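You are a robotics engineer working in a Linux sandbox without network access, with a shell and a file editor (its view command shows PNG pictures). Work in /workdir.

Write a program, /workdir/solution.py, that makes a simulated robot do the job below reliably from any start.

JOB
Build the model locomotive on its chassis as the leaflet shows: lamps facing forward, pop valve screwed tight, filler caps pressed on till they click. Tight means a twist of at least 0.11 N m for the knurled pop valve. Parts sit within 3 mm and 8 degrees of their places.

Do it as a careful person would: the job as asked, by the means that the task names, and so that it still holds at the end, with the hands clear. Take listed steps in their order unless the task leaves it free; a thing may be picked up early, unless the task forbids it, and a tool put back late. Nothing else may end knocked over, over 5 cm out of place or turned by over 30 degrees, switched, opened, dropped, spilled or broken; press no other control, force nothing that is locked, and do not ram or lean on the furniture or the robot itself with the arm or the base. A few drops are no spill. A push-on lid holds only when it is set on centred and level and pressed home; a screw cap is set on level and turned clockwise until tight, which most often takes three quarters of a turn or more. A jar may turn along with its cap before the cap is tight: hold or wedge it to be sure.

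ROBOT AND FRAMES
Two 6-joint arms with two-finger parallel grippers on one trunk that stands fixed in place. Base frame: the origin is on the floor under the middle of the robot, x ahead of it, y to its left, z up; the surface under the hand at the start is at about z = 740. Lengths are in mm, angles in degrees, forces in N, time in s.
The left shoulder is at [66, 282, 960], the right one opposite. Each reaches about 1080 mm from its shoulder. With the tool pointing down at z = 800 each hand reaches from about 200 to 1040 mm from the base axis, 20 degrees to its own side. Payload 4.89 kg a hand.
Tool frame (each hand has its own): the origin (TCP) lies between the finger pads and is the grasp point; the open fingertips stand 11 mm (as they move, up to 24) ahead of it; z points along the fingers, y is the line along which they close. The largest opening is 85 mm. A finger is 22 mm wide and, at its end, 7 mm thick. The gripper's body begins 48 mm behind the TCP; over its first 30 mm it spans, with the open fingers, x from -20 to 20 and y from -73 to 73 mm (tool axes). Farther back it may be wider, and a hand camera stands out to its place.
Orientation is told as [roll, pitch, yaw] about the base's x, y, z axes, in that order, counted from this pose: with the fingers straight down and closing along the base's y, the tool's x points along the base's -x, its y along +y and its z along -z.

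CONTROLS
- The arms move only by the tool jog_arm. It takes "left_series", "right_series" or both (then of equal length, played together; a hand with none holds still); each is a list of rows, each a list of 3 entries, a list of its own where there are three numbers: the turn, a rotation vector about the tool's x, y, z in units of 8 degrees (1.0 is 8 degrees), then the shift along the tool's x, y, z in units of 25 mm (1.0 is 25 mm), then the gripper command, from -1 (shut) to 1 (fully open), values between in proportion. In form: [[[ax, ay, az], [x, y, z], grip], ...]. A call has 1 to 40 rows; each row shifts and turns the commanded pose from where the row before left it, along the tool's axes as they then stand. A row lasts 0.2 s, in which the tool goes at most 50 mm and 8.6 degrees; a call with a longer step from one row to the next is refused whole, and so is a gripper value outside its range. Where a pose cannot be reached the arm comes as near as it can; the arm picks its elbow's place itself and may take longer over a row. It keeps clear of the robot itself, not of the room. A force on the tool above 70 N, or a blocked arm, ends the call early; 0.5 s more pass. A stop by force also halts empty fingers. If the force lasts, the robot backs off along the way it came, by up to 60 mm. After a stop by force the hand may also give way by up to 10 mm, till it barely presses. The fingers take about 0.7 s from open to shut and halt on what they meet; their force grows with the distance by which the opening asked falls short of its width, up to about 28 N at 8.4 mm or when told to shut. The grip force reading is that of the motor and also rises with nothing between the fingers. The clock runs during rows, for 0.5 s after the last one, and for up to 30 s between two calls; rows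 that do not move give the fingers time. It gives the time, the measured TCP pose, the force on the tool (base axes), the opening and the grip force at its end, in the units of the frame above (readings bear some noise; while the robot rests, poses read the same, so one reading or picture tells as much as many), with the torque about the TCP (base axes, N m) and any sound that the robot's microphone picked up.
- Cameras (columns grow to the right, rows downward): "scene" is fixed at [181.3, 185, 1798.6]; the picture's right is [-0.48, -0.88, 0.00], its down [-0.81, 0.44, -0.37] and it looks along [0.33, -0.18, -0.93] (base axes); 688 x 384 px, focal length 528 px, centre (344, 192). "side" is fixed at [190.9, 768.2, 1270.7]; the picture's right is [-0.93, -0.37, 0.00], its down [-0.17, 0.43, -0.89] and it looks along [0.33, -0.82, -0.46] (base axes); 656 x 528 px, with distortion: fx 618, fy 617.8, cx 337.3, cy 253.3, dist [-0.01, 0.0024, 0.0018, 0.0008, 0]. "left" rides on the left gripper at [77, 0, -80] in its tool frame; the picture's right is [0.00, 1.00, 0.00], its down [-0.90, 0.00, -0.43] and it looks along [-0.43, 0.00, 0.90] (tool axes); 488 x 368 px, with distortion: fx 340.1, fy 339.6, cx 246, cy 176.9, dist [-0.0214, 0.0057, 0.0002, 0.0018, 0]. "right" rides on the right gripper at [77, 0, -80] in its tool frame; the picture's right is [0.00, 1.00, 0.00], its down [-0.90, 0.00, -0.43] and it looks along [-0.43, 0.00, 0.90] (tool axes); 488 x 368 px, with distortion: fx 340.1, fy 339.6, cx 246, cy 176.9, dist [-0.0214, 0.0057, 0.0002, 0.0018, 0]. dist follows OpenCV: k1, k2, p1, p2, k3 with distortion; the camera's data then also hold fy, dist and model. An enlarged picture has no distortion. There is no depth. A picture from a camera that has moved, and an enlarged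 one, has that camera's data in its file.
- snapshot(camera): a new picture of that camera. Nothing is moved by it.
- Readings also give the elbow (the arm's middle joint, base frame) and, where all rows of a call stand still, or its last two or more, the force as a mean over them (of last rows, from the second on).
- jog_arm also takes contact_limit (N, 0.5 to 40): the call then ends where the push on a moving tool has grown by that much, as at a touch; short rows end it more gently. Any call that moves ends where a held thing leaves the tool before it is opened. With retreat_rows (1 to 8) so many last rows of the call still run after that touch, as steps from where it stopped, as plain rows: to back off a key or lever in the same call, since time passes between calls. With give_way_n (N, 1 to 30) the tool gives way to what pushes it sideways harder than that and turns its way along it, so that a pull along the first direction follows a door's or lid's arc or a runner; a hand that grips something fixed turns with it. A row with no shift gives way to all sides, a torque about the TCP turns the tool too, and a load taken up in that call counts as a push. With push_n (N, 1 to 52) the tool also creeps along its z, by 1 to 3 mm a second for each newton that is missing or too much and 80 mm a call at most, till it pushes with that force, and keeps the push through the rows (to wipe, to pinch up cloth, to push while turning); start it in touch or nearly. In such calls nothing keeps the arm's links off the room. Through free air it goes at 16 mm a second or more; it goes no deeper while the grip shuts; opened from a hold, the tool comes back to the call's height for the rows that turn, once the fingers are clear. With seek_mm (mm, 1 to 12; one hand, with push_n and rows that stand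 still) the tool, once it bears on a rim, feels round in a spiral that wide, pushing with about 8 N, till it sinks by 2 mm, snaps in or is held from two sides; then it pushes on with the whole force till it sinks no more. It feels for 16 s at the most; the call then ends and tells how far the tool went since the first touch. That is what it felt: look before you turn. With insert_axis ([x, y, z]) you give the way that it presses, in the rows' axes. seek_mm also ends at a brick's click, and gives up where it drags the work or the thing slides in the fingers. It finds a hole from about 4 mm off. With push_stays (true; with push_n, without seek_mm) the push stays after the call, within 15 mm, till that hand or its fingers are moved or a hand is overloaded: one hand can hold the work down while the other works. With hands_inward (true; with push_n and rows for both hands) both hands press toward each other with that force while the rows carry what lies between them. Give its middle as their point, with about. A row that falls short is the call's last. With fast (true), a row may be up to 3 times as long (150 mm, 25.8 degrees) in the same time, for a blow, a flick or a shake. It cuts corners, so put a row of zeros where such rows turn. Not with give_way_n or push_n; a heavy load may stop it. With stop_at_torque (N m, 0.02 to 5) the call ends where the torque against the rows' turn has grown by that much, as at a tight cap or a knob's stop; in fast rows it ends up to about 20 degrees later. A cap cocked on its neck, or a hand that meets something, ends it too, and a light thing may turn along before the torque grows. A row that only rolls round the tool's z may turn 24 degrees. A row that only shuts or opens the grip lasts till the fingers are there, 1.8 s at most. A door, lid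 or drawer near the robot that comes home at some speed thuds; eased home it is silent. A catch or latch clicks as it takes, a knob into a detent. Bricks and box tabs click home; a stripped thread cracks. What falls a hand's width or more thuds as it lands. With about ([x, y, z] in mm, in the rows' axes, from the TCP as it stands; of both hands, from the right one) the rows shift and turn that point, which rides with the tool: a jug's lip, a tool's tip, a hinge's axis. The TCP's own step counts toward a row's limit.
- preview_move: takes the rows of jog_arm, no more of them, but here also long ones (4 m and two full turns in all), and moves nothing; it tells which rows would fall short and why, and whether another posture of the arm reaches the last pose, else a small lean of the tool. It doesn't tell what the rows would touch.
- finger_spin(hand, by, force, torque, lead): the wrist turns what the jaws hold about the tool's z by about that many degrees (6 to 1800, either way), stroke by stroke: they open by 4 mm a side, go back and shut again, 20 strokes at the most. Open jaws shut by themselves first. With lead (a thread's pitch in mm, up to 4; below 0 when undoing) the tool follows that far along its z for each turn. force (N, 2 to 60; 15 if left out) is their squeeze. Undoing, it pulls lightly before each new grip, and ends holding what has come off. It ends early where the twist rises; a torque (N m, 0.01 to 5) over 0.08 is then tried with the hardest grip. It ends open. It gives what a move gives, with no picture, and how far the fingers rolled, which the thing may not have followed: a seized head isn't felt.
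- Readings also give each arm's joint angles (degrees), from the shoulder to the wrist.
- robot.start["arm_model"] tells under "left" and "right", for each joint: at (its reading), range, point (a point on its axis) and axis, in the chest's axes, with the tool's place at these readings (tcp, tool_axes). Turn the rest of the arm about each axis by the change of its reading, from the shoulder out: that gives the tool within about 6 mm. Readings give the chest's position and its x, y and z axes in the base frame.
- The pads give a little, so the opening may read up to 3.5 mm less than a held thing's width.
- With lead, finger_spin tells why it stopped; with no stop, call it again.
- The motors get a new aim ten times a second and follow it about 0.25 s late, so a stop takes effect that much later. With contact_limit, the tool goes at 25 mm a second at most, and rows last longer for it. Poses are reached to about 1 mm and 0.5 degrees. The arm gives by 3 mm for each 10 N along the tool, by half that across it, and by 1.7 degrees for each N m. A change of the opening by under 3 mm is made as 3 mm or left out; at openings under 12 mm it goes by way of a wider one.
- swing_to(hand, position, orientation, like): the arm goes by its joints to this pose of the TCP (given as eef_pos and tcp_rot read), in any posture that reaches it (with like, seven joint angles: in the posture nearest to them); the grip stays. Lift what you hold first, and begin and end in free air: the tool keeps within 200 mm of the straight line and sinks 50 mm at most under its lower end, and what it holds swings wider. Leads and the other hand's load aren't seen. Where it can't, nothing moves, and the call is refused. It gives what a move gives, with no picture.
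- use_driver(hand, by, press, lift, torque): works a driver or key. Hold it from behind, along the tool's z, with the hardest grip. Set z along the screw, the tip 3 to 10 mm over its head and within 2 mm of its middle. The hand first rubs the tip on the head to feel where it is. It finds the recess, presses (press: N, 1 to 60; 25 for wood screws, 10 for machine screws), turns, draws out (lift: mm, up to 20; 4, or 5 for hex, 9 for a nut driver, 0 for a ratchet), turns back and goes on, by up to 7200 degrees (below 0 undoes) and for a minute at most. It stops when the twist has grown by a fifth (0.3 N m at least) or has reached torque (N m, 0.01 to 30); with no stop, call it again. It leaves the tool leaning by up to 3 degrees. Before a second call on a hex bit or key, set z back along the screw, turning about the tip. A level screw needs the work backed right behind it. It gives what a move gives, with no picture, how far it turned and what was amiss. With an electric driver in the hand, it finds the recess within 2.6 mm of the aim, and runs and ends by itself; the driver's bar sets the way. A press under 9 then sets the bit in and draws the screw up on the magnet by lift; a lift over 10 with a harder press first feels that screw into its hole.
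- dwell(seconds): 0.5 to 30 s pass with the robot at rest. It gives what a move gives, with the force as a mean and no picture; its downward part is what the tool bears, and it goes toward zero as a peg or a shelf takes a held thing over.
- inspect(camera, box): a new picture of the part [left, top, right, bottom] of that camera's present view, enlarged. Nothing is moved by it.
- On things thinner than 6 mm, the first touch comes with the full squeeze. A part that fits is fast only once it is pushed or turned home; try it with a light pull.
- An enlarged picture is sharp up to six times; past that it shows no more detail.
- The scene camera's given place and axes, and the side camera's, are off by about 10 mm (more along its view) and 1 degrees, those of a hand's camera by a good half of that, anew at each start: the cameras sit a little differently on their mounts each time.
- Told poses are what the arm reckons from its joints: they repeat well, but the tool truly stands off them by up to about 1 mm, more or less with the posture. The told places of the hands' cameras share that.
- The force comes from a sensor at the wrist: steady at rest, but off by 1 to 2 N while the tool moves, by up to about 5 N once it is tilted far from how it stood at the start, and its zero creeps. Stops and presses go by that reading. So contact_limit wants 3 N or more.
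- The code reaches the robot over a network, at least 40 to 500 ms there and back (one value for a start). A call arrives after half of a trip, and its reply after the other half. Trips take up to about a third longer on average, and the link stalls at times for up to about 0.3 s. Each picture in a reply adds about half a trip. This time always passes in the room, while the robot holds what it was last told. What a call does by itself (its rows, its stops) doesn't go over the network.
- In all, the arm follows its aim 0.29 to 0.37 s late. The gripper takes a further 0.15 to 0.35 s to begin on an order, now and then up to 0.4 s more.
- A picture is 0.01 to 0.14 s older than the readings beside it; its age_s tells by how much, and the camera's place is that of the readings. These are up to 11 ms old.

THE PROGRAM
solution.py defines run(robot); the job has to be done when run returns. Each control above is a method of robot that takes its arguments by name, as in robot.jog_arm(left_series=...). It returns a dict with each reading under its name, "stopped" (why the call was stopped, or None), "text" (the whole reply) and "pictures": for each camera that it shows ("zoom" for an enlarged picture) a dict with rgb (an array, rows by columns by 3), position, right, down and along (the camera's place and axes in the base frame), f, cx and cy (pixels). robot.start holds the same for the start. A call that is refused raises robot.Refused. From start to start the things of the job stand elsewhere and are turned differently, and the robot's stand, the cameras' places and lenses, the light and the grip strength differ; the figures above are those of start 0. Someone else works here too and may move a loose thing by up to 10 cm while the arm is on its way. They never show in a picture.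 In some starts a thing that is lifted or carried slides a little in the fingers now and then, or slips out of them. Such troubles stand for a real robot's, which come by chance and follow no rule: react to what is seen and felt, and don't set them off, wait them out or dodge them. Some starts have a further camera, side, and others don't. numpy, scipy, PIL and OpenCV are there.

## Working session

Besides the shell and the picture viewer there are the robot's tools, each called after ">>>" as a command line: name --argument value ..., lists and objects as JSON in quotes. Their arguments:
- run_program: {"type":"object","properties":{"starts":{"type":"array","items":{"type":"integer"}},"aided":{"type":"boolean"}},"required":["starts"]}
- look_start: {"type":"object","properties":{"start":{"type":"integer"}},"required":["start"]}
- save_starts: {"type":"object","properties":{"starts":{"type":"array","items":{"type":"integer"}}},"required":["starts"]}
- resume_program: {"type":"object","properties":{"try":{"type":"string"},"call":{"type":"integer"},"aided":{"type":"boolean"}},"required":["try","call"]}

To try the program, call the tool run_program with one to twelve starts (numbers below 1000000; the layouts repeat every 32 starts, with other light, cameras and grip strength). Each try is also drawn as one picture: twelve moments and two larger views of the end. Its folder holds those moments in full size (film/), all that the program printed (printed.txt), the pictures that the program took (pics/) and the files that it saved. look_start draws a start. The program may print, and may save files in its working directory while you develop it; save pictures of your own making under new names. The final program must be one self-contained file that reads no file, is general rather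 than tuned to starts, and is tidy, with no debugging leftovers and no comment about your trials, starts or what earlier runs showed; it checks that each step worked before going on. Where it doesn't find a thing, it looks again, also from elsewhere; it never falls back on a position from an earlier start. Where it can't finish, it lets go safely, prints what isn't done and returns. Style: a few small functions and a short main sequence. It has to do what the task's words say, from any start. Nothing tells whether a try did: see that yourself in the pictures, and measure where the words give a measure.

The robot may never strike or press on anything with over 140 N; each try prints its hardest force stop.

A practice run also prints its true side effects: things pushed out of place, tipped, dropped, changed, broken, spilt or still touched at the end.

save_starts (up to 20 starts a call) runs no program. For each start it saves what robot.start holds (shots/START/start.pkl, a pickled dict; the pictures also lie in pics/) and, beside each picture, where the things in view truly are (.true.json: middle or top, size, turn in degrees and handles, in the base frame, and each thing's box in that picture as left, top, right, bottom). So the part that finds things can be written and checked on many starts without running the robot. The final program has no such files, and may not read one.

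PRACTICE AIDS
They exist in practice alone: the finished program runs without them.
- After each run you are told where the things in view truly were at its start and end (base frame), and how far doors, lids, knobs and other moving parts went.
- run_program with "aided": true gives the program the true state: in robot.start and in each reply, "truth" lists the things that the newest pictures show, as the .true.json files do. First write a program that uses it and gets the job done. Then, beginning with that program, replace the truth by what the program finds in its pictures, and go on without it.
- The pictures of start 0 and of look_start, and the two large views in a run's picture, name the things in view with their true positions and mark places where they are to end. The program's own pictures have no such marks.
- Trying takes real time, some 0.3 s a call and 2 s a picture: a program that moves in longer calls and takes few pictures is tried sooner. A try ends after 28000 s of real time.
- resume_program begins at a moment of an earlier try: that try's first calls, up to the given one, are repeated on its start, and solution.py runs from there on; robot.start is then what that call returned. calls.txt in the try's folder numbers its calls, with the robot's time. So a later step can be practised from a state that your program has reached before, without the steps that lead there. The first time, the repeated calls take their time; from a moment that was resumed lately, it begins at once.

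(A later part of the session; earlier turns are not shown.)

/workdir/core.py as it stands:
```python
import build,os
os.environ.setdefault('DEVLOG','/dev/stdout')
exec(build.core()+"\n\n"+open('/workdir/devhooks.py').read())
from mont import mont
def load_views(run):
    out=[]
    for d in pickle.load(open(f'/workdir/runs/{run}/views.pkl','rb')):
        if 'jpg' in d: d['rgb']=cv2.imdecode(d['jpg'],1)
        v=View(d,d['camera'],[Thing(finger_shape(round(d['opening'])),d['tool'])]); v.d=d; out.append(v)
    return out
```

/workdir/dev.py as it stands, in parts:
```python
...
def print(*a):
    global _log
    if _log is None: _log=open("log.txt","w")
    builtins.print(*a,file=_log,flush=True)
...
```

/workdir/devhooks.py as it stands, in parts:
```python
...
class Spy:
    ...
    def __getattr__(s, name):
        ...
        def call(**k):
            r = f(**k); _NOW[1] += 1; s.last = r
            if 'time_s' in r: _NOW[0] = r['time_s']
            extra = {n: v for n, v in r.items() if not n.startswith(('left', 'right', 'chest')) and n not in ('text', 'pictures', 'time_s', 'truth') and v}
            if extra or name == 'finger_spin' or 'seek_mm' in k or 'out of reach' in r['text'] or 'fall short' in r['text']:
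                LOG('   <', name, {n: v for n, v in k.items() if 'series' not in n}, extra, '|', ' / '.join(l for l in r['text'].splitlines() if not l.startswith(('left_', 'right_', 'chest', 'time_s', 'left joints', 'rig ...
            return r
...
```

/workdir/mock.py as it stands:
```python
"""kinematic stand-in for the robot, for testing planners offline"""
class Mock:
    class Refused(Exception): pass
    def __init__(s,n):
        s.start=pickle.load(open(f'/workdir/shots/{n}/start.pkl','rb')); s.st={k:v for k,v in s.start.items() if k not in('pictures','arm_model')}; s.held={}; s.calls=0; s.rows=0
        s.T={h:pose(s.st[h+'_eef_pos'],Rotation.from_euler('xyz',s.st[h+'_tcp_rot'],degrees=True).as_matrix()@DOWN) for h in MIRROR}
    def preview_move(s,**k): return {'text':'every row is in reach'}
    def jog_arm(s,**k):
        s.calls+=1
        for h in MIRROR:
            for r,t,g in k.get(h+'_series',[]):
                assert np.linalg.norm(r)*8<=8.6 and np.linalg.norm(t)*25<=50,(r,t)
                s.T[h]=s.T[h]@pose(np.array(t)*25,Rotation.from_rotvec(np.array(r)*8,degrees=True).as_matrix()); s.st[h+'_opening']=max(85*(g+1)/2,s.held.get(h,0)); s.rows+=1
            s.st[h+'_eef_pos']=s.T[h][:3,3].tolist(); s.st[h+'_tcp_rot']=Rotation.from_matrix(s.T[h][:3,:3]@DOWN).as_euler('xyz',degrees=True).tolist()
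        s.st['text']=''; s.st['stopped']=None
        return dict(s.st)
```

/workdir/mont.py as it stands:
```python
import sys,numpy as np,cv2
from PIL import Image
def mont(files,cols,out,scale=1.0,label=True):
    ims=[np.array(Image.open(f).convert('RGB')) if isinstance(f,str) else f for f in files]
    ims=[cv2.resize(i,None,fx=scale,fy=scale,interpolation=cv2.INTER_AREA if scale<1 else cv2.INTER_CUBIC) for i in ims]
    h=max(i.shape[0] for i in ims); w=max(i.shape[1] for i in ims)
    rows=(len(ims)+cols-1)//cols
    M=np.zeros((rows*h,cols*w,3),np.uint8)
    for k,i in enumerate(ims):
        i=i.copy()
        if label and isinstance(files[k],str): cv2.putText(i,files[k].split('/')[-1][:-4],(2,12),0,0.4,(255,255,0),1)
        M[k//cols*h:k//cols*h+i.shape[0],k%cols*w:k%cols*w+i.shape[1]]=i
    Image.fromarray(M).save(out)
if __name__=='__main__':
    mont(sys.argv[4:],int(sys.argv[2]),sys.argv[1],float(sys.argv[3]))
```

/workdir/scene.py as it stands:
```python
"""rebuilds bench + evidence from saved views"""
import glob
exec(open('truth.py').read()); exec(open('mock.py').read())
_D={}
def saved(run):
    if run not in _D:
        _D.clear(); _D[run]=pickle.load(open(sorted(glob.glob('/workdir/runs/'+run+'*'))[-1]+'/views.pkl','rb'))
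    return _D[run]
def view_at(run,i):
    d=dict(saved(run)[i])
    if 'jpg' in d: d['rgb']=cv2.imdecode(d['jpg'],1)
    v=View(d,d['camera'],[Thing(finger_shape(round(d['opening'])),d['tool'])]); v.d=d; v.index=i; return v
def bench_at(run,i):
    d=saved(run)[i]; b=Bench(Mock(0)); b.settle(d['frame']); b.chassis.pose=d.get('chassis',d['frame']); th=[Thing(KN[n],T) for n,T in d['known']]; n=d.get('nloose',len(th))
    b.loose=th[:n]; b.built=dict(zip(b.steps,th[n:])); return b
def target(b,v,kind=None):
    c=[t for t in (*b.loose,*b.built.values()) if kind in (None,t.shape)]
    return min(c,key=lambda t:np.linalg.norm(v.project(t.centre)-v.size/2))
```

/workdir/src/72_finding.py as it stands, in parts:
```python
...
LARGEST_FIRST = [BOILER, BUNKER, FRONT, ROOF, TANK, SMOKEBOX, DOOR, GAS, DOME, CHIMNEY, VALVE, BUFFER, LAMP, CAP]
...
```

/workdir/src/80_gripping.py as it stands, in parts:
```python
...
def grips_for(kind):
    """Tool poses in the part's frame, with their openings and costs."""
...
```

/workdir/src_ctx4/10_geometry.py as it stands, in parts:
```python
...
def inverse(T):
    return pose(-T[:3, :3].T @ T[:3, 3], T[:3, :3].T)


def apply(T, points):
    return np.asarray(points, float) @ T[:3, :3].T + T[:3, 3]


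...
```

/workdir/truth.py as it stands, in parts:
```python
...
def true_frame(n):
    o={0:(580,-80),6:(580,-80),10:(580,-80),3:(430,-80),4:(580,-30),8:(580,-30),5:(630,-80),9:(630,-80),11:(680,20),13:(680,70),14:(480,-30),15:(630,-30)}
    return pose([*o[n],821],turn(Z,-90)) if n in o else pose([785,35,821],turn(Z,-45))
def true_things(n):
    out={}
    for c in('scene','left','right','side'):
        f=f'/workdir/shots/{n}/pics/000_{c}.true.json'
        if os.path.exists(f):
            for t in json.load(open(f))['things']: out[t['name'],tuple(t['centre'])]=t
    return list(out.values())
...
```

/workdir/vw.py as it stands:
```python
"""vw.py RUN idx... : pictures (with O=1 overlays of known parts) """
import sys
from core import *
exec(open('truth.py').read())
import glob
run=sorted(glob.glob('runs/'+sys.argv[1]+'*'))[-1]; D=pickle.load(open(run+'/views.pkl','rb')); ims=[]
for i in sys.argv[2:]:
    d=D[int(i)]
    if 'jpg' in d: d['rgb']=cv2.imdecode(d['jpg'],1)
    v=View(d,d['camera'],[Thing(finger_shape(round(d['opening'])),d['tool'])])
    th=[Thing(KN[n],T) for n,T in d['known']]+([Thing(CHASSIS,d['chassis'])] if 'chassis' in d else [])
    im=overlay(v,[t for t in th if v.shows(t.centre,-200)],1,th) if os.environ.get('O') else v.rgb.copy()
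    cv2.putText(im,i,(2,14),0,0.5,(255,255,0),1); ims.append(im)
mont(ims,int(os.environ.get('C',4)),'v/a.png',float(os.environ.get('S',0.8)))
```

>>> run_program --starts '[1,3,4,13]'

```text
start 1: the program ran to its end; ended at 1074 s after 551 calls; force stops 0; side effects: none; picture: runs/017_start1/film.png
truly, at the start (base frame, mm): side tank middle [453.0, 140.0, 767.0], turned 57.0 degrees; side tank middle [535.0, 31.0, 767.0], turned 147.0 degrees; green boiler middle [538.0, 344.0, 776.0], turned -160.0 degrees; black smokebox middle [944.0, -90.0, 786.0], turned -124.0 degrees; smokebox door middle [849.0, -206.0, 768.0], turned 168.0 degrees; copper capped chimney middle [1026.0, -104.0, 772.0], turned -89.0 degrees; brass dome middle [1053.0, -152.0, 764.0], turned 128.0 degrees; red gas tank middle [766.0, -163.0, 771.0], turned 31.0 degrees; cab front middle [595.0, 159.0, 797.0], turned -45.0 degrees; coal bunker middle [535.0, 219.0, 797.0], turned -45.0 degrees; cab roof middle [945.0, -317.0, 759.0], turned 115.0 degrees; front buffer middle [792.0, -129.0, 757.0], turned -37.0 degrees; white head lamp middle [441.0, 75.0, 749.0], turned -94.0 degrees; front buffer middle [653.0, -146.0, 747.0], turned -1.0 degrees; white head lamp middle [616.0, 8.0, 761.0], turned 128.0 degrees; tank filler cap middle [660.0, 26.0, 755.0], turned -45.0 degrees
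truly, at the end (base frame, mm): side tank middle [758.0, 8.0, 839.0], turned 135.0 degrees; side tank middle [813.0, 63.0, 839.0], turned 135.0 degrees; green boiler middle [789.0, 32.0, 857.0], turned -45.0 degrees; black smokebox middle [842.0, -22.0, 858.0], turned -45.0 degrees; smokebox door middle [849.0, -206.0, 768.0], turned 168.0 degrees; copper capped chimney middle [842.0, -22.0, 906.0], turned -23.0 degrees; brass dome middle [805.0, 17.0, 895.0], turned 143.0 degrees; red gas tank middle [766.0, -163.0, 771.0], turned 31.0 degrees; cab front middle [595.0, 159.0, 797.0], turned -45.0 degrees; coal bunker middle [535.0, 219.0, 797.0], turned -45.0 degrees; cab roof middle [945.0, -317.0, 759.0], turned 115.0 degrees; front buffer middle [792.0, -129.0, 757.0], turned -37.0 degrees; white head lamp middle [441.0, 75.0, 749.0], turned -94.0 degrees; front buffer middle [653.0, -146.0, 747.0], turned -1.0 degrees; white head lamp middle [616.0, 8.0, 761.0], turned 128.0 degrees; tank filler cap middle [813.0, 63.0, 858.0], turned -145.0 degrees
Trying again: the pop valve cannot be gripped where it lies.
Trying again: the pop valve cannot be gripped where it lies.
Trying again: the pop valve cannot be gripped where it lies.
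Trying again: the pop valve cannot be gripped where it lies.
Trying again: the pop valve cannot be gripped where it lies.
Trying again: the pop valve cannot be gripped where it lies.
Trying again: the pop valve cannot be gripped where it lies.
Trying again: the pop valve cannot be gripped where it lies.
Trying again: the pop valve cannot be gripped where it lies.
Trying again: the pop valve cannot be gripped where it lies.
Trying again: the pop valve cannot be gripped where it lies.
Trying again: the pop valve cannot be gripped where it lies.
Stopped: the pop valve could not be put on.
Not done: pop valve, smokebox door, gas tank, coal bunker, cab front, cab roof, buffer, buffer, lamp, lamp.

start 3: the program ran to its end; ended at 1490 s after 845 calls; force stops 0; side effects: none; picture: runs/017_start3/film.png
truly, at the start (base frame, mm): side tank middle [256.0, 240.0, 767.0], turned -127.0 degrees; side tank middle [290.0, 96.0, 767.0], turned 92.0 degrees; green boiler middle [513.0, 242.0, 785.0], turned 41.0 degrees; black smokebox middle [274.0, -206.0, 786.0], turned -16.0 degrees; smokebox door middle [394.0, -260.0, 768.0], turned -113.0 degrees; copper capped chimney middle [504.0, -474.0, 763.0], turned -79.0 degrees; brass dome middle [458.0, -348.0, 764.0], turned -17.0 degrees; red gas tank middle [251.0, -136.0, 771.0], turned 106.0 degrees; cab front middle [383.0, 142.0, 797.0], turned -90.0 degrees; coal bunker middle [383.0, 227.0, 797.0], turned -90.0 degrees; cab roof middle [270.0, -441.0, 758.0], turned 72.0 degrees; front buffer middle [307.0, -297.0, 757.0], turned 161.0 degrees; white head lamp middle [473.0, 106.0, 761.0], turned 78.0 degrees; front buffer middle [291.0, -24.0, 756.0], turned -79.0 degrees; white head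 lamp middle [522.0, -4.0, 761.0], turned 105.0 degrees; tank filler cap middle [381.0, 95.0, 755.0], turned -26.0 degrees
truly, at the end (base frame, mm): side tank middle [392.0, -80.0, 839.0], turned 90.0 degrees; side tank middle [469.0, -80.0, 839.0], turned -90.0 degrees; green boiler middle [430.0, -85.0, 857.0], turned -90.0 degrees; black smokebox middle [430.0, -161.0, 858.0], turned -90.0 degrees; smokebox door middle [430.0, -181.0, 855.0], turned -91.0 degrees; copper capped chimney middle [430.0, -161.0, 906.0], turned -68.0 degrees; brass dome middle [431.0, -107.0, 895.0], turned -66.0 degrees; red gas tank middle [430.0, 3.0, 843.0], turned 6.0 degrees; cab front middle [430.0, -20.0, 869.0], turned -90.0 degrees; coal bunker middle [430.0, 31.0, 869.0], turned -90.0 degrees; cab roof middle [430.0, 2.0, 919.0], turned -90.0 degrees; front buffer middle [307.0, -297.0, 757.0], turned 161.0 degrees; white head lamp middle [473.0, 106.0, 761.0], turned 78.0 degrees; front buffer middle [291.0, -24.0, 756.0], turned -79.0 degrees; white head lamp middle [522.0, -4.0, 761.0], turned 105.0 degrees; tank filler cap middle [392.0, -80.0, 858.0], turned -43.0 degrees
Trying again: the buffer cannot be gripped where it lies.
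Trying again: the buffer cannot be gripped where it lies.
Trying again: the buffer cannot be gripped where it lies.
Trying again: the buffer cannot be gripped where it lies.
Trying again: the buffer cannot be gripped where it lies.
Trying again: the buffer cannot be gripped where it lies.
Trying again: the buffer cannot be gripped where it lies.
Trying again: the buffer cannot be gripped where it lies.
Trying again: the buffer cannot be gripped where it lies.
Trying again: the buffer cannot be gripped where it lies.
Trying again: the buffer cannot be gripped where it lies.
Trying again: the buffer cannot be gripped where it lies.
Stopped: the buffer could not be put on.
Not done: buffer, buffer, lamp, lamp.

start 4: the program ran to its end; ended at 990 s after 602 calls; force stops 0; side effects: none; picture: runs/017_start4/film.png
truly, at the start (base frame, mm): side tank middle [427.0, 262.0, 767.0], turned -90.0 degrees; side tank middle [415.0, 63.0, 767.0], turned 91.0 degrees; green boiler middle [456.0, 386.0, 776.0], turned -126.0 degrees; black smokebox middle [630.0, -233.0, 786.0], turned -90.0 degrees; smokebox door middle [530.0, -258.0, 777.0], turned -90.0 degrees; copper capped chimney middle [706.0, -313.0, 763.0], turned -58.0 degrees; brass dome middle [564.0, -421.0, 755.0], turned 63.0 degrees; red gas tank middle [357.0, 143.0, 751.0], turned -90.0 degrees; cab front middle [533.0, 192.0, 797.0], turned -90.0 degrees; coal bunker middle [533.0, 277.0, 797.0], turned -90.0 degrees; cab roof middle [473.0, -338.0, 765.0], turned -90.0 degrees; front buffer middle [411.0, -157.0, 756.0], turned -93.0 degrees; white head lamp middle [459.0, 141.0, 761.0], turned -24.0 degrees; front buffer middle [408.0, -94.0, 757.0], turned -130.0 degrees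; white head lamp middle [622.0, -189.0, 761.0], turned 174.0 degrees; tank filler cap middle [570.0, 150.0, 755.0], turned 83.0 degrees
truly, at the end (base frame, mm): side tank middle [541.0, -30.0, 839.0], turned 90.0 degrees; side tank middle [620.0, -30.0, 839.0], turned 90.0 degrees; green boiler middle [580.0, -35.0, 857.0], turned -90.0 degrees; black smokebox middle [580.0, -111.0, 858.0], turned -90.0 degrees; smokebox door middle [530.0, -258.0, 777.0], turned -90.0 degrees; copper capped chimney middle [580.0, -111.0, 906.0], turned 53.0 degrees; brass dome middle [580.0, -57.0, 895.0], turned -63.0 degrees; red gas tank middle [357.0, 143.0, 751.0], turned -90.0 degrees; cab front middle [533.0, 192.0, 797.0], turned -90.0 degrees; coal bunker middle [533.0, 277.0, 797.0], turned -90.0 degrees; cab roof middle [473.0, -338.0, 765.0], turned -90.0 degrees; front buffer middle [411.0, -157.0, 756.0], turned -93.0 degrees; white head lamp middle [459.0, 141.0, 761.0], turned -24.0 degrees; front buffer middle [408.0, -94.0, 757.0], turned -130.0 degrees; white head lamp middle [622.0, -189.0, 761.0], turned 174.0 degrees; tank filler cap middle [541.0, -30.0, 858.0], turned -26.0 degrees
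Trying again: the pop valve cannot be gripped where it lies.
Trying again: the pop valve cannot be gripped where it lies.
Trying again: the pop valve cannot be gripped where it lies.
Trying again: the pop valve cannot be gripped where it lies.
Trying again: the pop valve cannot be gripped where it lies.
Trying again: the pop valve cannot be gripped where it lies.
Trying again: the pop valve cannot be gripped where it lies.
Trying again: the pop valve cannot be gripped where it lies.
Trying again: the pop valve cannot be gripped where it lies.
Trying again: the pop valve cannot be gripped where it lies.
Trying again: the pop valve cannot be gripped where it lies.
Trying again: the pop valve cannot be gripped where it lies.
Stopped: the pop valve could not be put on.
Not done: pop valve, smokebox door, gas tank, coal bunker, cab front, cab roof, buffer, buffer, lamp, lamp.

start 13: the program ran to its end; ended at 1068 s after 674 calls; force stops 1, the hardest at 70 N; side effects: none; picture: runs/017_start13/film.png
truly, at the start (base frame, mm): side tank middle [513.0, 335.0, 767.0], turned 179.0 degrees; side tank middle [499.0, 173.0, 767.0], turned -178.0 degrees; green boiler middle [678.0, 470.0, 776.0], turned -159.0 degrees; black smokebox middle [506.0, 35.0, 786.0], turned -1.0 degrees; smokebox door middle [594.0, -162.0, 773.0], turned -171.0 degrees; copper capped chimney middle [820.0, -249.0, 752.0], turned -91.0 degrees; brass dome middle [718.0, -340.0, 755.0], turned 174.0 degrees; red gas tank middle [772.0, 107.0, 771.0], turned -133.0 degrees; cab front middle [633.0, 292.0, 797.0], turned -90.0 degrees; coal bunker middle [633.0, 377.0, 797.0], turned -90.0 degrees; cab roof middle [513.0, -298.0, 758.0], turned -45.0 degrees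; front buffer middle [523.0, -39.0, 757.0], turned 115.0 degrees; white head lamp middle [465.0, -83.0, 749.0], turned 58.0 degrees; front buffer middle [488.0, -145.0, 755.0], turned 153.0 degrees; white head lamp middle [661.0, -103.0, 761.0], turned -25.0 degrees; tank filler cap middle [618.0, 253.0, 755.0], turned 56.0 degrees
truly, at the end (base frame, mm): side tank middle [641.0, 70.0, 839.0], turned 90.0 degrees; side tank middle [720.0, 70.0, 839.0], turned 90.0 degrees; green boiler middle [681.0, 65.0, 857.0], turned -90.0 degrees; black smokebox middle [680.0, -11.0, 858.0], turned -90.0 degrees; smokebox door middle [594.0, -164.0, 772.0], turned -167.0 degrees; copper capped chimney middle [820.0, -249.0, 752.0], turned -91.0 degrees; brass dome middle [718.0, -340.0, 755.0], turned 174.0 degrees; red gas tank middle [772.0, 107.0, 771.0], turned -133.0 degrees; cab front middle [633.0, 344.0, 755.0], turned 90.0 degrees; coal bunker middle [633.0, 441.0, 760.0], turned 84.0 degrees; cab roof middle [513.0, -298.0, 758.0], turned -45.0 degrees; front buffer middle [523.0, -39.0, 757.0], turned 115.0 degrees; white head lamp middle [465.0, -83.0, 749.0], turned 58.0 degrees; front buffer middle [487.0, -146.0, 753.0], turned 154.0 degrees; white head lamp middle [661.0, -103.0, 761.0], turned -25.0 degrees; tank filler cap middle [641.0, 70.0, 858.0], turned 152.0 degrees
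Trying again: no free way for the hand.
Trying again: the boiler has left the fingers.
Trying again: stopped in row 22 (left hand): the force on the tool passed its limit at 70 N (the readings are from after the stop); the commanded pose is now the measured one.
Could not set the part down neatly: the boiler has left the fingers.
Trying again: the chimney cannot be gripped where it lies.
Trying again: the chimney cannot be gripped where it lies.
Trying again: the chimney cannot be gripped where it lies.
Trying again: the chimney cannot be gripped where it lies.
Trying again: the chimney cannot be gripped where it lies.
Trying again: the chimney cannot be gripped where it lies.
Trying again: the chimney cannot be gripped where it lies.
Trying again: the chimney cannot be gripped where it lies.
Trying again: the chimney cannot be gripped where it lies.
Trying again: the chimney cannot be gripped where it lies.
Trying again: the chimney cannot be gripped where it lies.
Trying again: the chimney cannot be gripped where it lies.
Stopped: the chimney could not be put on.
Not done: chimney, dome, pop valve, smokebox door, gas tank, coal bunker, cab front, cab roof, buffer, buffer, lamp, lamp.
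```

```bash
ls /workdir/runs | tail -4
```

```text
017_start1
017_start13
017_start3
017_start4
```

```bash
cd /workdir && for s in 1 3 4; do echo "== $s"; W=150 ./L 017_start$s\$ 2>/dev/null | head -0; d=runs/017_start$s; grep -n "SETBACK" $d/log.txt | head -1; done; sed -i 's#ls -d /workdir/runs/\$1\* | tail -1#ls -d /workdir/runs/$1 2>/dev/null || ls -d /workdir/runs/$1* | tail -1#' L; for s in 1 3 4; do W=150 ./L 017_start$s | grep -B4 -m1 SETBACK;  W=150 ./L 017_start$s | grep "touched\|pressed\|in place? fill"; done
```

```text
== 1
145:[ 493  753 #383] SETBACK the pop valve cannot be gripped where it lies
== 3
243:[ 790 1259 #673] SETBACK the buffer cannot be gripped where it lies
== 4
168:[ 519  705 #434] SETBACK the pop valve cannot be gripped where it lies
483#377 examined dome right 103 0.85 0.61 0.0 [0.2 0.6 0.3 0.2 -0. 1.7]
483#377 in place? dome [-0.47 0.27 0.34] 0.19
483#377 ===== pop valve
489#383 examined pop valve right 105 0.8 0.96 0.0 [-0.2 -0.4 0.1 0.5 -0.7 0. ]
493#383 SETBACK the pop valve cannot be gripped where it lies
292#186 in place? filler cap [-0.04 0.88 1.07] 0.34
296#191 touched 31.41 [0.1 -0.4 0.4]
299#192 pressed True 30.01 [-6.5 2.4 34. ]
306#200 in place? filler cap [-0.1 0.37 0.5 ] 0.21
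346#233 in place? filler cap [-0.28 0.41 1.92] 0.11
350#238 touched 31.23 [-0.4 0.3 0.5]
353#239 pressed True 30.03 [-6.1 3.3 33.2]
359#247 in place? filler cap [0.02 0.82 0.37] 0.12
785#667 examined cab roof right 160 0.67 0.41 0.0 [0.2 0.2 -0.2 -0.1 -0.3 0.1]
785#667 in place? cab roof [-0.17 -0.25 -0.19] 0.3
785#667 ===== buffer
789#673 examined buffer right 162 0.75 0.43 0.0 [0.3 0.2 0.6 0.2 1.2 0. ]
790#673 SETBACK the buffer cannot be gripped where it lies
299#191 in place? filler cap [-0.27 0.77 1.48] 0.55
303#196 touched 31.31 [-0.3 -0.2 1.1]
306#197 pressed True 29.91 [-7.8 -5. 34.6]
312#205 in place? filler cap [-0.52 0.37 -0.08] 0.57
346#239 in place? filler cap [0.27 0.61 1.7 ] 0.6
349#244 touched 31.93 [0.1 0. 1.2]
352#245 pressed True 30.43 [-5.9 7.3 35.1]
358#253 in place? filler cap [-0.16 0.72 0.05] 1.31
510#428 examined dome right 135 0.85 0.8 0.0 [0.6 0.2 0.4 0.2 -0.1 1.5]
510#428 in place? dome [0.45 0.4 0.36] 0.27
510#428 ===== pop valve
515#434 examined pop valve right 137 0.77 0.96 0.0 [-0.6 0.7 -0.5 1.4 0. 90. ]
519#434 SETBACK the pop valve cannot be gripped where it lies
354#239 in place? filler cap [0.13 0.51 1.84] 2.03
357#244 touched 31.36 [0.8 -0.3 1.4]
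359#245 pressed True 29.96 [-7.2 -4.4 35.4]
365#253 in place? filler cap [0. -0.05 0.55] 0.43
396#286 in place? filler cap [0.25 -0.01 1.93] 0.2
399#291 touched 31.28 [-0.6 -0.1 1. ]
402#292 pressed True 29.98 [-7.2 6.2 34.8]
407#300 in place? filler cap [0.33 0.14 0.16] 0.29
```

```bash
cd /workdir && W=170 ./L 017_start13 | sed -n '/===== boiler/,$p' | head -90
```

```text
369#269 ===== boiler
376#275 examined boiler left 81 0.72 0.94 0.0 [-1.2 0.4 0.6 0.4 0.8 -0.2]
376#275 plan left cost 2.47 w 59.9 grip [-1.05 0. 78.5 ] leans [(1.0), (0.0)]
379#280 last look 82 0.75 299 [-0.04 0.06 0.37] [-0.19 0.59 -0.06]
381#283 gripped boiler opening 59.6 of 59.9 miss [0.05 -0.02 0.11 0.17 0.02 -0.29] F [-1.2 -0.1 0.7]
385#286 < jog_arm {} {'stopped': 'stopped in row 22 (left hand): the held thing left the tool; the commanded pose is now the measured one', 'stopped in row 22 (left hand)
385#286 SETBACK the boiler has left the fingers
386#288 ===== boiler
397#301 survey 0.66 boiler 0.76 0.85 [-167. -54. -55. 57. -65. -81.]
406#307 examined boiler left 92 0.75 0.84 0.0 [0.2 -1.1 0.4 -0.6 0. -0. ]
412#313 examined cab front left 94 0.37 0.92 0.0 [6.5 -7.4 -0.2 -105.8 11.3 137.2]
416#316 examined cab front left 95 0.79 0.88 0.0 [-8.9 -0.2 7.3 -115. 2.1 136.6]
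422#319 examined cab front left 96 0.78 0.88 0.0 [0. 0. 0. -0.1 0. 179.9]
427#322 examined cab front left 97 0.76 0.84 0.0 [-0. -0. 0. -0. 0.1 0. ]
431#328 examined coal bunker left 99 0.19 0.8 0.0 [-15.6 -2.6 14.7 -121.8 15.8 111.2]
431#328 ===== boiler
439#340 survey 0.66 coal bunker 0.28 0.79 [-407. -42. -74. 0. 76. 1.]
442#340 survey 0.55 coal bunker 0.51 0.85 [-326. -46. -48. 1. -109. 2.]
444#340 survey 0.0 coal bunker 0.75 0.89 [-325. -46. -47. 1. -113. -0.]
453#346 examined boiler left 109 0.78 0.89 0.0 [-0.1 0.3 0.2 0.2 0. -0. ]
453#346 plan left cost 3.3 w 59.9 grip [-1.05 11.75 71.06] leans [(13.0), (21.0)]
456#351 last look 110 0.83 257 [0. -0.01 -0.02] [0.05 0.18 -0.01]
458#354 gripped boiler opening 59.6 of 59.9 miss [-0.58 0.24 -0.06 0.17 -0.31 -0.16] F [0. -0.2 0.2]
462#357 < jog_arm {} {'stopped': 'stopped in row 22 (left hand): the force on the tool passed its limit at 70 N (the readings are from after the stop); the commanded pose
462#357 SETBACK stopped in row 22 (left hand): the force on the tool passed its limit at 70 N (the readings are from after the stop); the commanded pose is now the measur
463#358 < jog_arm {'contact_limit': 10} {'stops so far': '1, the hardest at 70 N'} | stops so far: 1, the hardest at 70 N
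466#360 < jog_arm {} {'stopped': 'stopped in row 4 (left hand): the held thing left the tool; the commanded pose is now the measured one', 'stops so far': '1, the hardest
467#361 < jog_arm {} {'stops so far': '1, the hardest at 70 N'} | stops so far: 1, the hardest at 70 N
468#362 < jog_arm {} {'stops so far': '1, the hardest at 70 N'} | stops so far: 1, the hardest at 70 N
468#362 ===== boiler
468#363 < jog_arm {} {'stops so far': '1, the hardest at 70 N'} | stops so far: 1, the hardest at 70 N
469#365 < jog_arm {} {'stops so far': '1, the hardest at 70 N'} | stops so far: 1, the hardest at 70 N
473#371 < jog_arm {} {'stops so far': '1, the hardest at 70 N'} | stops so far: 1, the hardest at 70 N
476#377 < jog_arm {} {'stops so far': '1, the hardest at 70 N'} | stops so far: 1, the hardest at 70 N
479#383 < jog_arm {} {'stops so far': '1, the hardest at 70 N'} | stops so far: 1, the hardest at 70 N
483#389 < jog_arm {} {'stops so far': '1, the hardest at 70 N'} | stops so far: 1, the hardest at 70 N
485#391 < jog_arm {} {'stops so far': '1, the hardest at 70 N'} | stops so far: 1, the hardest at 70 N
489#397 < jog_arm {} {'stops so far': '1, the hardest at 70 N'} | stops so far: 1, the hardest at 70 N
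492#403 < jog_arm {} {'stops so far': '1, the hardest at 70 N'} | stops so far: 1, the hardest at 70 N
495#409 < jog_arm {} {'stops so far': '1, the hardest at 70 N'} | stops so far: 1, the hardest at 70 N
500#413 survey 0.66 boiler 0.78 0.92 [-182. -161. -72. 0. -0. -8.]
502#413 survey 0.66 coal bunker 0.77 0.87 [-323. -46. -59. 1. -92. 0.]
504#413 survey 0.66 cab front 0.72 0.88 [-226. -47. -63. 0. -93. -0.]
505#413 survey 0.66 cab roof 0.79 0.8 [367. -166. -71. 7. 6. 45.]
508#413 survey 0.66 smokebox 0.78 0.63 [35. -174. -72. -1. -0. 88.]
509#413 survey 0.66 smokebox door 0.74 0.22 [233. -86. -48. 78. 10. 4.]
511#413 survey 0.66 gas tank 0.83 0.8 [-37. 92. -71. 0. -1. -8.]
512#413 survey 0.66 dome 0.73 0.98 [410. 38. -79. 3. -2. -11.]
513#413 survey 0.66 chimney 0.77 0.74 [319. 117. -72. -73. -66. -66.]
514#413 survey 0.66 pop valve 0.84 0.93 [-56. -93. -62. -26. -84. -12.]
516#413 survey 0.66 buffer 0.73 0.6 [108. -157. -65. -40. -78. 88.]
517#413 survey 0.66 buffer 0.77 0.63 [215. -192. -66. 109. 44. -66.]
518#413 survey 0.66 lamp 0.71 0.42 [173. -19. -72. 1. -1. 63.]
519#413 survey 0.66 lamp 0.79 0.39 [157. -203. -71. 84. 59. -84.]
525#415 < jog_arm {} {'stops so far': '1, the hardest at 70 N'} | stops so far: 1, the hardest at 70 N
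527#417 < jog_arm {} {'stops so far': '1, the hardest at 70 N'} | stops so far: 1, the hardest at 70 N
528#418 < jog_arm {} {'stops so far': '1, the hardest at 70 N'} | stops so far: 1, the hardest at 70 N
531#424 < jog_arm {} {'stops so far': '1, the hardest at 70 N'} | stops so far: 1, the hardest at 70 N
535#430 < jog_arm {} {'stops so far': '1, the hardest at 70 N'} | stops so far: 1, the hardest at 70 N
536#433 < jog_arm {} {'stops so far': '1, the hardest at 70 N'} | stops so far: 1, the hardest at 70 N
540#434 examined boiler left 152 0.83 0.95 0.0 [-0. -0.4 0.2 -0.4 0.3 0.2]
540#434 plan left cost 3.19 w 59.9 grip [-1.05 0. 78.5 ] leans [(0.0), (0.0)]
541#435 < jog_arm {} {'stops so far': '1, the hardest at 70 N'} | stops so far: 1, the hardest at 70 N
543#437 < jog_arm {} {'stops so far': '1, the hardest at 70 N'} | stops so far: 1, the hardest at 70 N
543#438 < jog_arm {} {'stops so far': '1, the hardest at 70 N'} | stops so far: 1, the hardest at 70 N
543#439 last look 153 0.86 299 [-0.01 -0.01 0.06] [-0.45 0.24 0. ]
544#440 < jog_arm {} {'stops so far': '1, the hardest at 70 N'} | stops so far: 1, the hardest at 70 N
544#441 < jog_arm {'contact_limit': 6} {'stops so far': '1, the hardest at 70 N'} | stops so far: 1, the hardest at 70 N
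546#442 < jog_arm {} {'stops so far': '1, the hardest at 70 N'} | stops so far: 1, the hardest at 70 N
546#442 gripped boiler opening 59.6 of 59.9 miss [-0.38 -0.51 -0.38 0.17 -0.16 0.49] F [1. 1.2 0.4]
547#443 < jog_arm {} {'stops so far': '1, the hardest at 70 N'} | stops so far: 1, the hardest at 70 N
550#445 < jog_arm {} {'stops so far': '1, the hardest at 70 N'} | stops so far: 1, the hardest at 70 N
550#446 < jog_arm {} {'stops so far': '1, the hardest at 70 N'} | stops so far: 1, the hardest at 70 N
551#447 in hand 154 0.56 [-0.08 0.04 -0.05] [0.2 -0.31 -0.06]
551#448 chassis 155 0.79 189 [-0.16 -0.05 -0. ] [0.13 0.16 -0. 0. 0. 0.09]
552#449 < jog_arm {'contact_limit': 5} {'stops so far': '1, the hardest at 70 N'} | stops so far: 1, the hardest at 70 N
553#450 touch [0.7 1.4 7.67 0.31 -0.31 0. ] F [0.7 0.8 -1.9] op 59.6
554#451 < jog_arm {'push_n': 8, 'insert_axis': [0.00, 4.83e-07, 0.99]} {'stops so far': '1, the hardest at 70 N'} | stops so far: 1, the hardest at 70 N
554#451 push [0.54 1.3 7.37 0.31 -0.41 -0. ] F [0.2 1.3 4.5]
558#452 < jog_arm {'push_n': 12, 'insert_axis': [0.00, 0.00, 0.99], 'seek_mm': 4} {'stopped': 'stopped in row 5 (left hand): it sank and bears again, or is held from two 
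558#452 seek [0.52 0.02 -1.23 0.11 -0.11 -0.5 ] F [0.4 0. -1.8]
559#453 < jog_arm {} {'stops so far': '1, the hardest at 70 N'} | stops so far: 1, the hardest at 70 N
560#454 < jog_arm {} {'stops so far': '1, the hardest at 70 N'} | stops so far: 1, the hardest at 70 N
560#455 < jog_arm {} {'stops so far': '1, the hardest at 70 N'} | stops so far: 1, the hardest at 70 N
561#457 < jog_arm {} {'stops so far': '1, the hardest at 70 N'} | stops so far: 1, the hardest at 70 N
563#460 < jog_arm {} {'stops so far': '1, the hardest at 70 N'} | stops so far: 1, the hardest at 70 N
565#461 examined boiler left 157 0.8 0.8 0.0 [-0.2 0.3 0. 0.5 0. 0. ]
565#461 in place? boiler [-0.14 -0.02 0.04] 0.5
565#461 ===== smokebox
566#463 < jog_arm {} {'stops so far': '1, the hardest at 70 N'} | stops so far: 1, the hardest at 70 N
```

```bash
cd /workdir && sed -i "s/'time_s', 'truth') and v/'time_s', 'truth', 'stops so far') and v/" devhooks.py && sed -i 's/| grep -v "changed by as much"/| grep -v "changed by as much" | grep -v "{.stops so far"/' L; ls runs/017_start13/film; sed -n '284,288p;355,361p' runs/017_start13/calls.txt | cut -c1-250; grep "#357\|#286\|#360" runs/017_start13/log.txt | cut -c1-700;  O=1 C=4 S=0.7 python3 vw.py 017_start13 82 91 92 95 108 109 110 151
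```

```text
00_0s.png
01_38s.png
02_81s.png
03_118s.png
04_194s.png
05_268s.png
06_332s.png
07_460s.png
08_641s.png
09_792s.png
10_928s.png
11_1068s.png
284 476.3 s jog_arm
285 476.8 s preview_move
286 481.8 s jog_arm
287 483.2 s jog_arm
288 485.3 s jog_arm
355 590.4 s jog_arm
356 590.7 s preview_move
357 595.9 s jog_arm
358 597.0 s jog_arm
359 597.4 s preview_move
360 599.1 s jog_arm
361 600.9 s jog_arm
[ 385  482 #286]    < jog_arm {} {'stopped': 'stopped in row 22 (left hand): the held thing left the tool; the commanded pose is now the measured one', 'stopped in row 22 (left hand)': 'the held thing left the tool; the commanded pose is now the measured one'} | stopped in row 22 (left hand): the held thing left the tool; the commanded pose is now the measured one
[ 385  482 #286] SETBACK the boiler has left the fingers
[ 462  596 #357]    < jog_arm {} {'stopped': 'stopped in row 22 (left hand): the force on the tool passed its limit at 70 N (the readings are from after the stop); the commanded pose is now the measured one', 'stops so far': '1, the hardest at 70 N', 'stopped in row 22 (left hand)': 'the force on the tool passed its limit at 70 N (the readings are from after the stop); the commanded pose is now the measured one'} | stops so far: 1, the hardest at 70 N / stopped in row 22 (left hand): the force on the tool passed its limit at 70 N (the readings are from after the stop); the commanded pose is now the measured one
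[ 462  596 #357] SETBACK stopped in row 22 (left hand): the force on the tool passed its limit at 70 N (the readings are from after the stop); the commanded pose is now the measured one
[ 466  599 #360]    < jog_arm {} {'stopped': 'stopped in row 4 (left hand): the held thing left the tool; the commanded pose is now the measured one', 'stops so far': '1, the hardest at 70 N', 'stopped in row 4 (left hand)': 'the held thing left the tool; the commanded pose is now the measured one'} | stops so far: 1, the hardest at 70 N / stopped in row 4 (left hand): the held thing left the tool; the commanded pose is now the measured one
```

View /workdir/v/a.png

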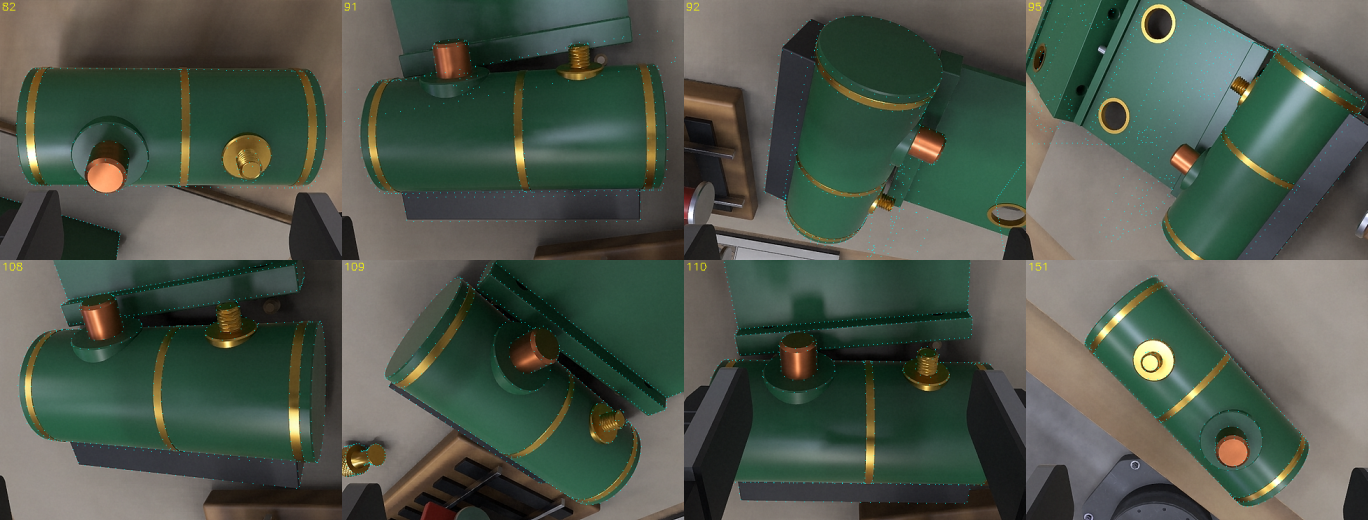

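```bash
cd /workdir && cat > t24.py <<'EOF'
import core,sys
from core import *
exec(open('scene.py').read())
for k in LARGEST_FIRST:
    print(k.name,'w %.2f'%k.weight,'bal',k.balance.round(1),[r[2,:3].round(2).tolist() for r in k.rests],len(grips_for(k)[0]))
import collections
S=collections.defaultdict(list)
for n in range(16):
    F=true_frame(n)
    for t in true_things(n):
        c=apply(inverse(F),np.array(t['centre'],float)); S[t['name']].append((int(c[0]),int(c[1]),int(t['tilt'])))
for k,v in S.items(): print(k,v)
EOF
export OMP_NUM_THREADS=1 OPENBLAS_NUM_THREADS=1; python3 t24.py | sed 's/, /,/g'; for s in 1 3 4 13; do ./L 017_start$s | grep -m1 "survey.*valve"; done
```

```text
boiler w 5.45 bal [ 0.2 -0.  31.3] [[0.0,0.93,0.36],[0.0,-0.93,0.36],[0.0,1.0,-0.07],[0.0,-1.0,-0.09],[0.0,0.87,-0.49],[0.0,0.0,1.0],[0.09,0.0,-1.0],[-1.0,0.0,0.0],[1.0,0.0,0.0]] 340
coal bunker w 2.34 bal [ 1.6  0.  27.9] [[-1.0,0.0,0.0],[1.0,0.0,0.0],[0.0,0.0,1.0],[0.0,-1.0,0.0],[0.0,1.0,0.0]] 748
cab front w 1.13 bal [-0.  0. 37.] [[1.0,0.0,-0.05],[0.0,0.0,1.0],[0.0,1.0,0.0]] 809
cab roof w 0.78 bal [-0.   0.   3.5] [[0.0,0.0,1.0],[0.0,0.0,-1.0],[1.0,0.0,0.0],[0.0,-1.0,0.0]] 1770
side tank w 1.68 bal [ 0.   0.  14.9] [[0.0,1.0,0.0],[0.0,0.0,1.0],[-0.0,0.6,-0.8],[0.0,0.0,-1.0],[1.0,0.0,0.0]] 971
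smokebox w 2.49 bal [ 0.1 -0.  31.6] [[-1.0,0.0,0.0],[1.0,0.0,0.0],[0.0,0.92,0.39],[0.0,-0.92,0.39],[0.0,1.0,-0.04],[-0.0,-1.0,-0.04],[-0.0,0.88,-0.48],[-0.0,-0.88,-0.48],[0.0,0.0,1.0],[0.0,0.0,-1.0]] 5092
smokebox door w 0.47 bal [0.  0.  0.3] [[0.64,0.0,-0.77],[0.0,0.0,-1.0],[0.8,0.0,0.6],[0.0,0.0,1.0]] 3417
gas tank w 0.36 bal [ 0.1 -0.  19.5] [[1.0,0.0,0.0],[0.0,0.0,1.0],[0.0,0.0,-1.0]] 1954
dome w 0.39 bal [ 0.1  0.  13.3] [[0.0,0.0,1.0],[1.0,0.0,0.0]] 2274
chimney w 0.31 bal [-0.   0.  23.4] [[1.0,0.0,-0.01],[0.0,0.0,-1.0],[0.0,0.0,1.0]] 2124
pop valve w 0.12 bal [-0.   0.   9.7] [[0.0,0.0,1.0],[1.0,0.0,0.0],[0.0,0.0,-1.0]] 3254
buffer w 0.09 bal [-0.  -0.   5.6] [[0.97,0.0,0.23],[0.0,0.0,-1.0],[0.0,0.0,1.0]] 3012
lamp w 0.13 bal [ 0.5  0.  10.3] [[0.0,-1.0,0.0],[0.0,1.0,0.0],[1.0,0.0,0.0],[-1.0,0.0,0.0],[0.0,0.0,1.0],[-0.8,-0.6,0.0],[-0.79,0.62,-0.0],[0.71,0.0,-0.71],[0.0,0.0,-1.0]] 9180
filler cap w 0.06 bal [-0.   0.   6.1] [[0.0,0.0,1.0],[0.0,0.0,-1.0],[1.0,0.0,0.0],[0.66,0.0,-0.75]] 2432
side tank [(-427,-22,0),(-140,-201,15),(-309,-160,0),(-173,-179,0),(-304,-155,0),(-160,-178,0),(-320,-174,0),(-176,-140,0),(-292,-153,0),(-93,-165,0),(-402,-16,6),(-176,-181,0),(-380,-156,7),(-93,-154,0),(-292,-152,0),(-113,-147,0),(-261,-178,0),(5,-197,19),(-424,-27,0),(-141,-164,0),(-420,-62,0),(-153,-133,0),(-400,-125,6),(-109,-161,0),(-355,-159,0),(-124,86,0),(-265,-167,0),(-103,-181,0),(-306,-167,0),(-157,-153,0),(-309,-177,0),(-169,-187,0)]
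green boiler [(-329,76,0),(-393,43,0),(-262,62,0),(-322,83,0),(-416,-124,0),(-370,-161,10),(-314,81,0),(-262,62,0),(-288,97,0),(-291,73,0),(-253,79,0),(-322,94,0),(-270,73,0),(-400,-2,0),(-286,81,0),(-316,95,0)]
black smokebox [(203,50,0),(200,24,0),(224,41,0),(126,-156,0),(203,50,0),(203,50,0),(216,23,0),(228,24,0),(230,63,0),(189,73,0),(-19,-178,0),(203,50,0),(-7,-171,0),(34,-174,0),(-54,-178,0),(187,7,0)]
smokebox door [(5,-164,42),(215,-125,59),(227,-49,1),(179,-36,41),(228,-50,1),(228,-50,1),(228,-50,1),(159,-49,63),(206,-13,23),(228,-50,1),(194,108,81),(228,-50,1),(238,20,60),(232,-86,10),(227,-50,1),(14,-154,61)]
copper capped chimney [(271,62,0),(268,72,0),(415,-40,0),(394,73,0),(283,126,0),(423,-54,0),(313,-209,0),(248,-60,0),(315,112,0),(339,47,0),(408,-49,0),(289,-13,0),(270,84,0),(319,140,90),(279,-180,0),(246,126,0)]
brass dome [(384,-9,0),(321,57,0),(388,26,0),(268,28,0),(391,-16,0),(304,187,95),(360,-160,0),(409,13,0),(401,64,0),(404,9,0),(391,40,0),(406,32,0),(283,-205,21),(410,38,0),(410,70,0),(259,-160,0)]
red gas tank [(75,-228,90),(126,-153,0),(111,-176,0),(56,-179,0),(-173,-223,90),(-49,-162,0),(1,-179,0),(39,-226,90),(222,-119,0),(-19,-124,0),(-6,92,0),(226,-166,0),(-18,-107,0),(-37,92,0),(123,-168,0),(-65,-146,0)]
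cab front [(-222,-47,0),(-222,-46,0),(-222,-46,0),(-222,-47,0),(-222,-47,0),(-222,-47,0),(-222,-47,0),(-222,-46,0),(-222,-47,0),(-222,-47,0),(-222,-47,0),(-222,-47,0),(-222,-46,0),(-222,-47,0),(-222,-47,0),(-222,-47,0)]
coal bunker [(-307,-47,0),(-306,-46,0),(-306,-46,0),(-307,-47,0),(-307,-47,0),(-307,-47,0),(-307,-47,0),(-306,-46,0),(-307,-47,0),(-307,-47,0),(-307,-47,0),(-307,-47,0),(-306,-46,0),(-307,-47,0),(-307,-47,0),(-307,-47,0)]
cab roof [(392,-155,7),(362,-135,14),(375,-140,11),(361,-160,14),(308,-107,0),(343,-147,14),(401,54,0),(345,-118,15),(352,-135,12),(313,-167,9),(364,-153,12),(356,-116,14),(386,-167,6),(368,-167,10),(332,-97,8),(408,6,0)]
front buffer [(-45,-174,17),(81,-115,27),(120,-111,28),(34,-221,150),(158,-159,22),(123,-115,35),(216,-123,13),(-56,-139,17),(127,-169,17),(63,-172,14),(148,-84,13),(107,-139,24),(159,-157,13),(-32,-105,17),(89,-185,23),(143,-113,17),(75,-120,17),(142,-192,35),(211,-146,13),(156,-120,13),(48,-131,17),(93,-162,17),(98,-142,14),(163,-199,101),(140,-152,13),(45,-152,28),(109,-157,17),(215,-192,22),(205,-204,124),(84,-106,26),(155,-226,37),(147,-156,17)]
white head lamp [(-205,44,0),(16,80,0),(-271,-214,90),(-100,-138,0),(216,-123,0),(-83,-135,0),(-186,43,0),(-76,92,0),(-171,-121,0),(159,42,0),(161,-175,0),(-143,-129,0),(111,-180,0),(85,-123,0),(202,-185,0),(-151,83,0),(-8,-125,0),(-85,-172,0),(112,-174,0),(73,-189,0),(-74,-161,0),(185,-62,0),(-38,-149,0),(173,-79,0),(-61,-212,90),(43,90,0),(153,-215,90),(173,-19,0),(181,-26,0),(163,-92,0),(62,88,0),(75,-123,0)]
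tank filler cap [(-140,-79,0),(-82,-94,0),(12,-93,0),(-175,-49,0),(-180,-10,0),(-132,-87,0),(-189,8,0),(-188,-75,0),(-155,-81,0),(-115,-79,0),(-187,-45,0),(-42,-80,0),(-166,-12,0),(-183,-62,0),(-161,-85,0),(5,-99,0)]
165#91 survey 0.66 pop valve 0.81 0.88 [-3. -88. -61. 123. 10. 123.]
153#90 survey 0.66 pop valve 0.7 0.9 [-121. -84. -63. -25. -103. 96.]
147#90 survey 0.66 pop valve 0.76 0.89 [-139. -85. -61. 69. 66. 51.]
156#90 survey 0.66 pop valve 0.86 0.94 [-56. -93. -62. -26. -84. -12.]
```

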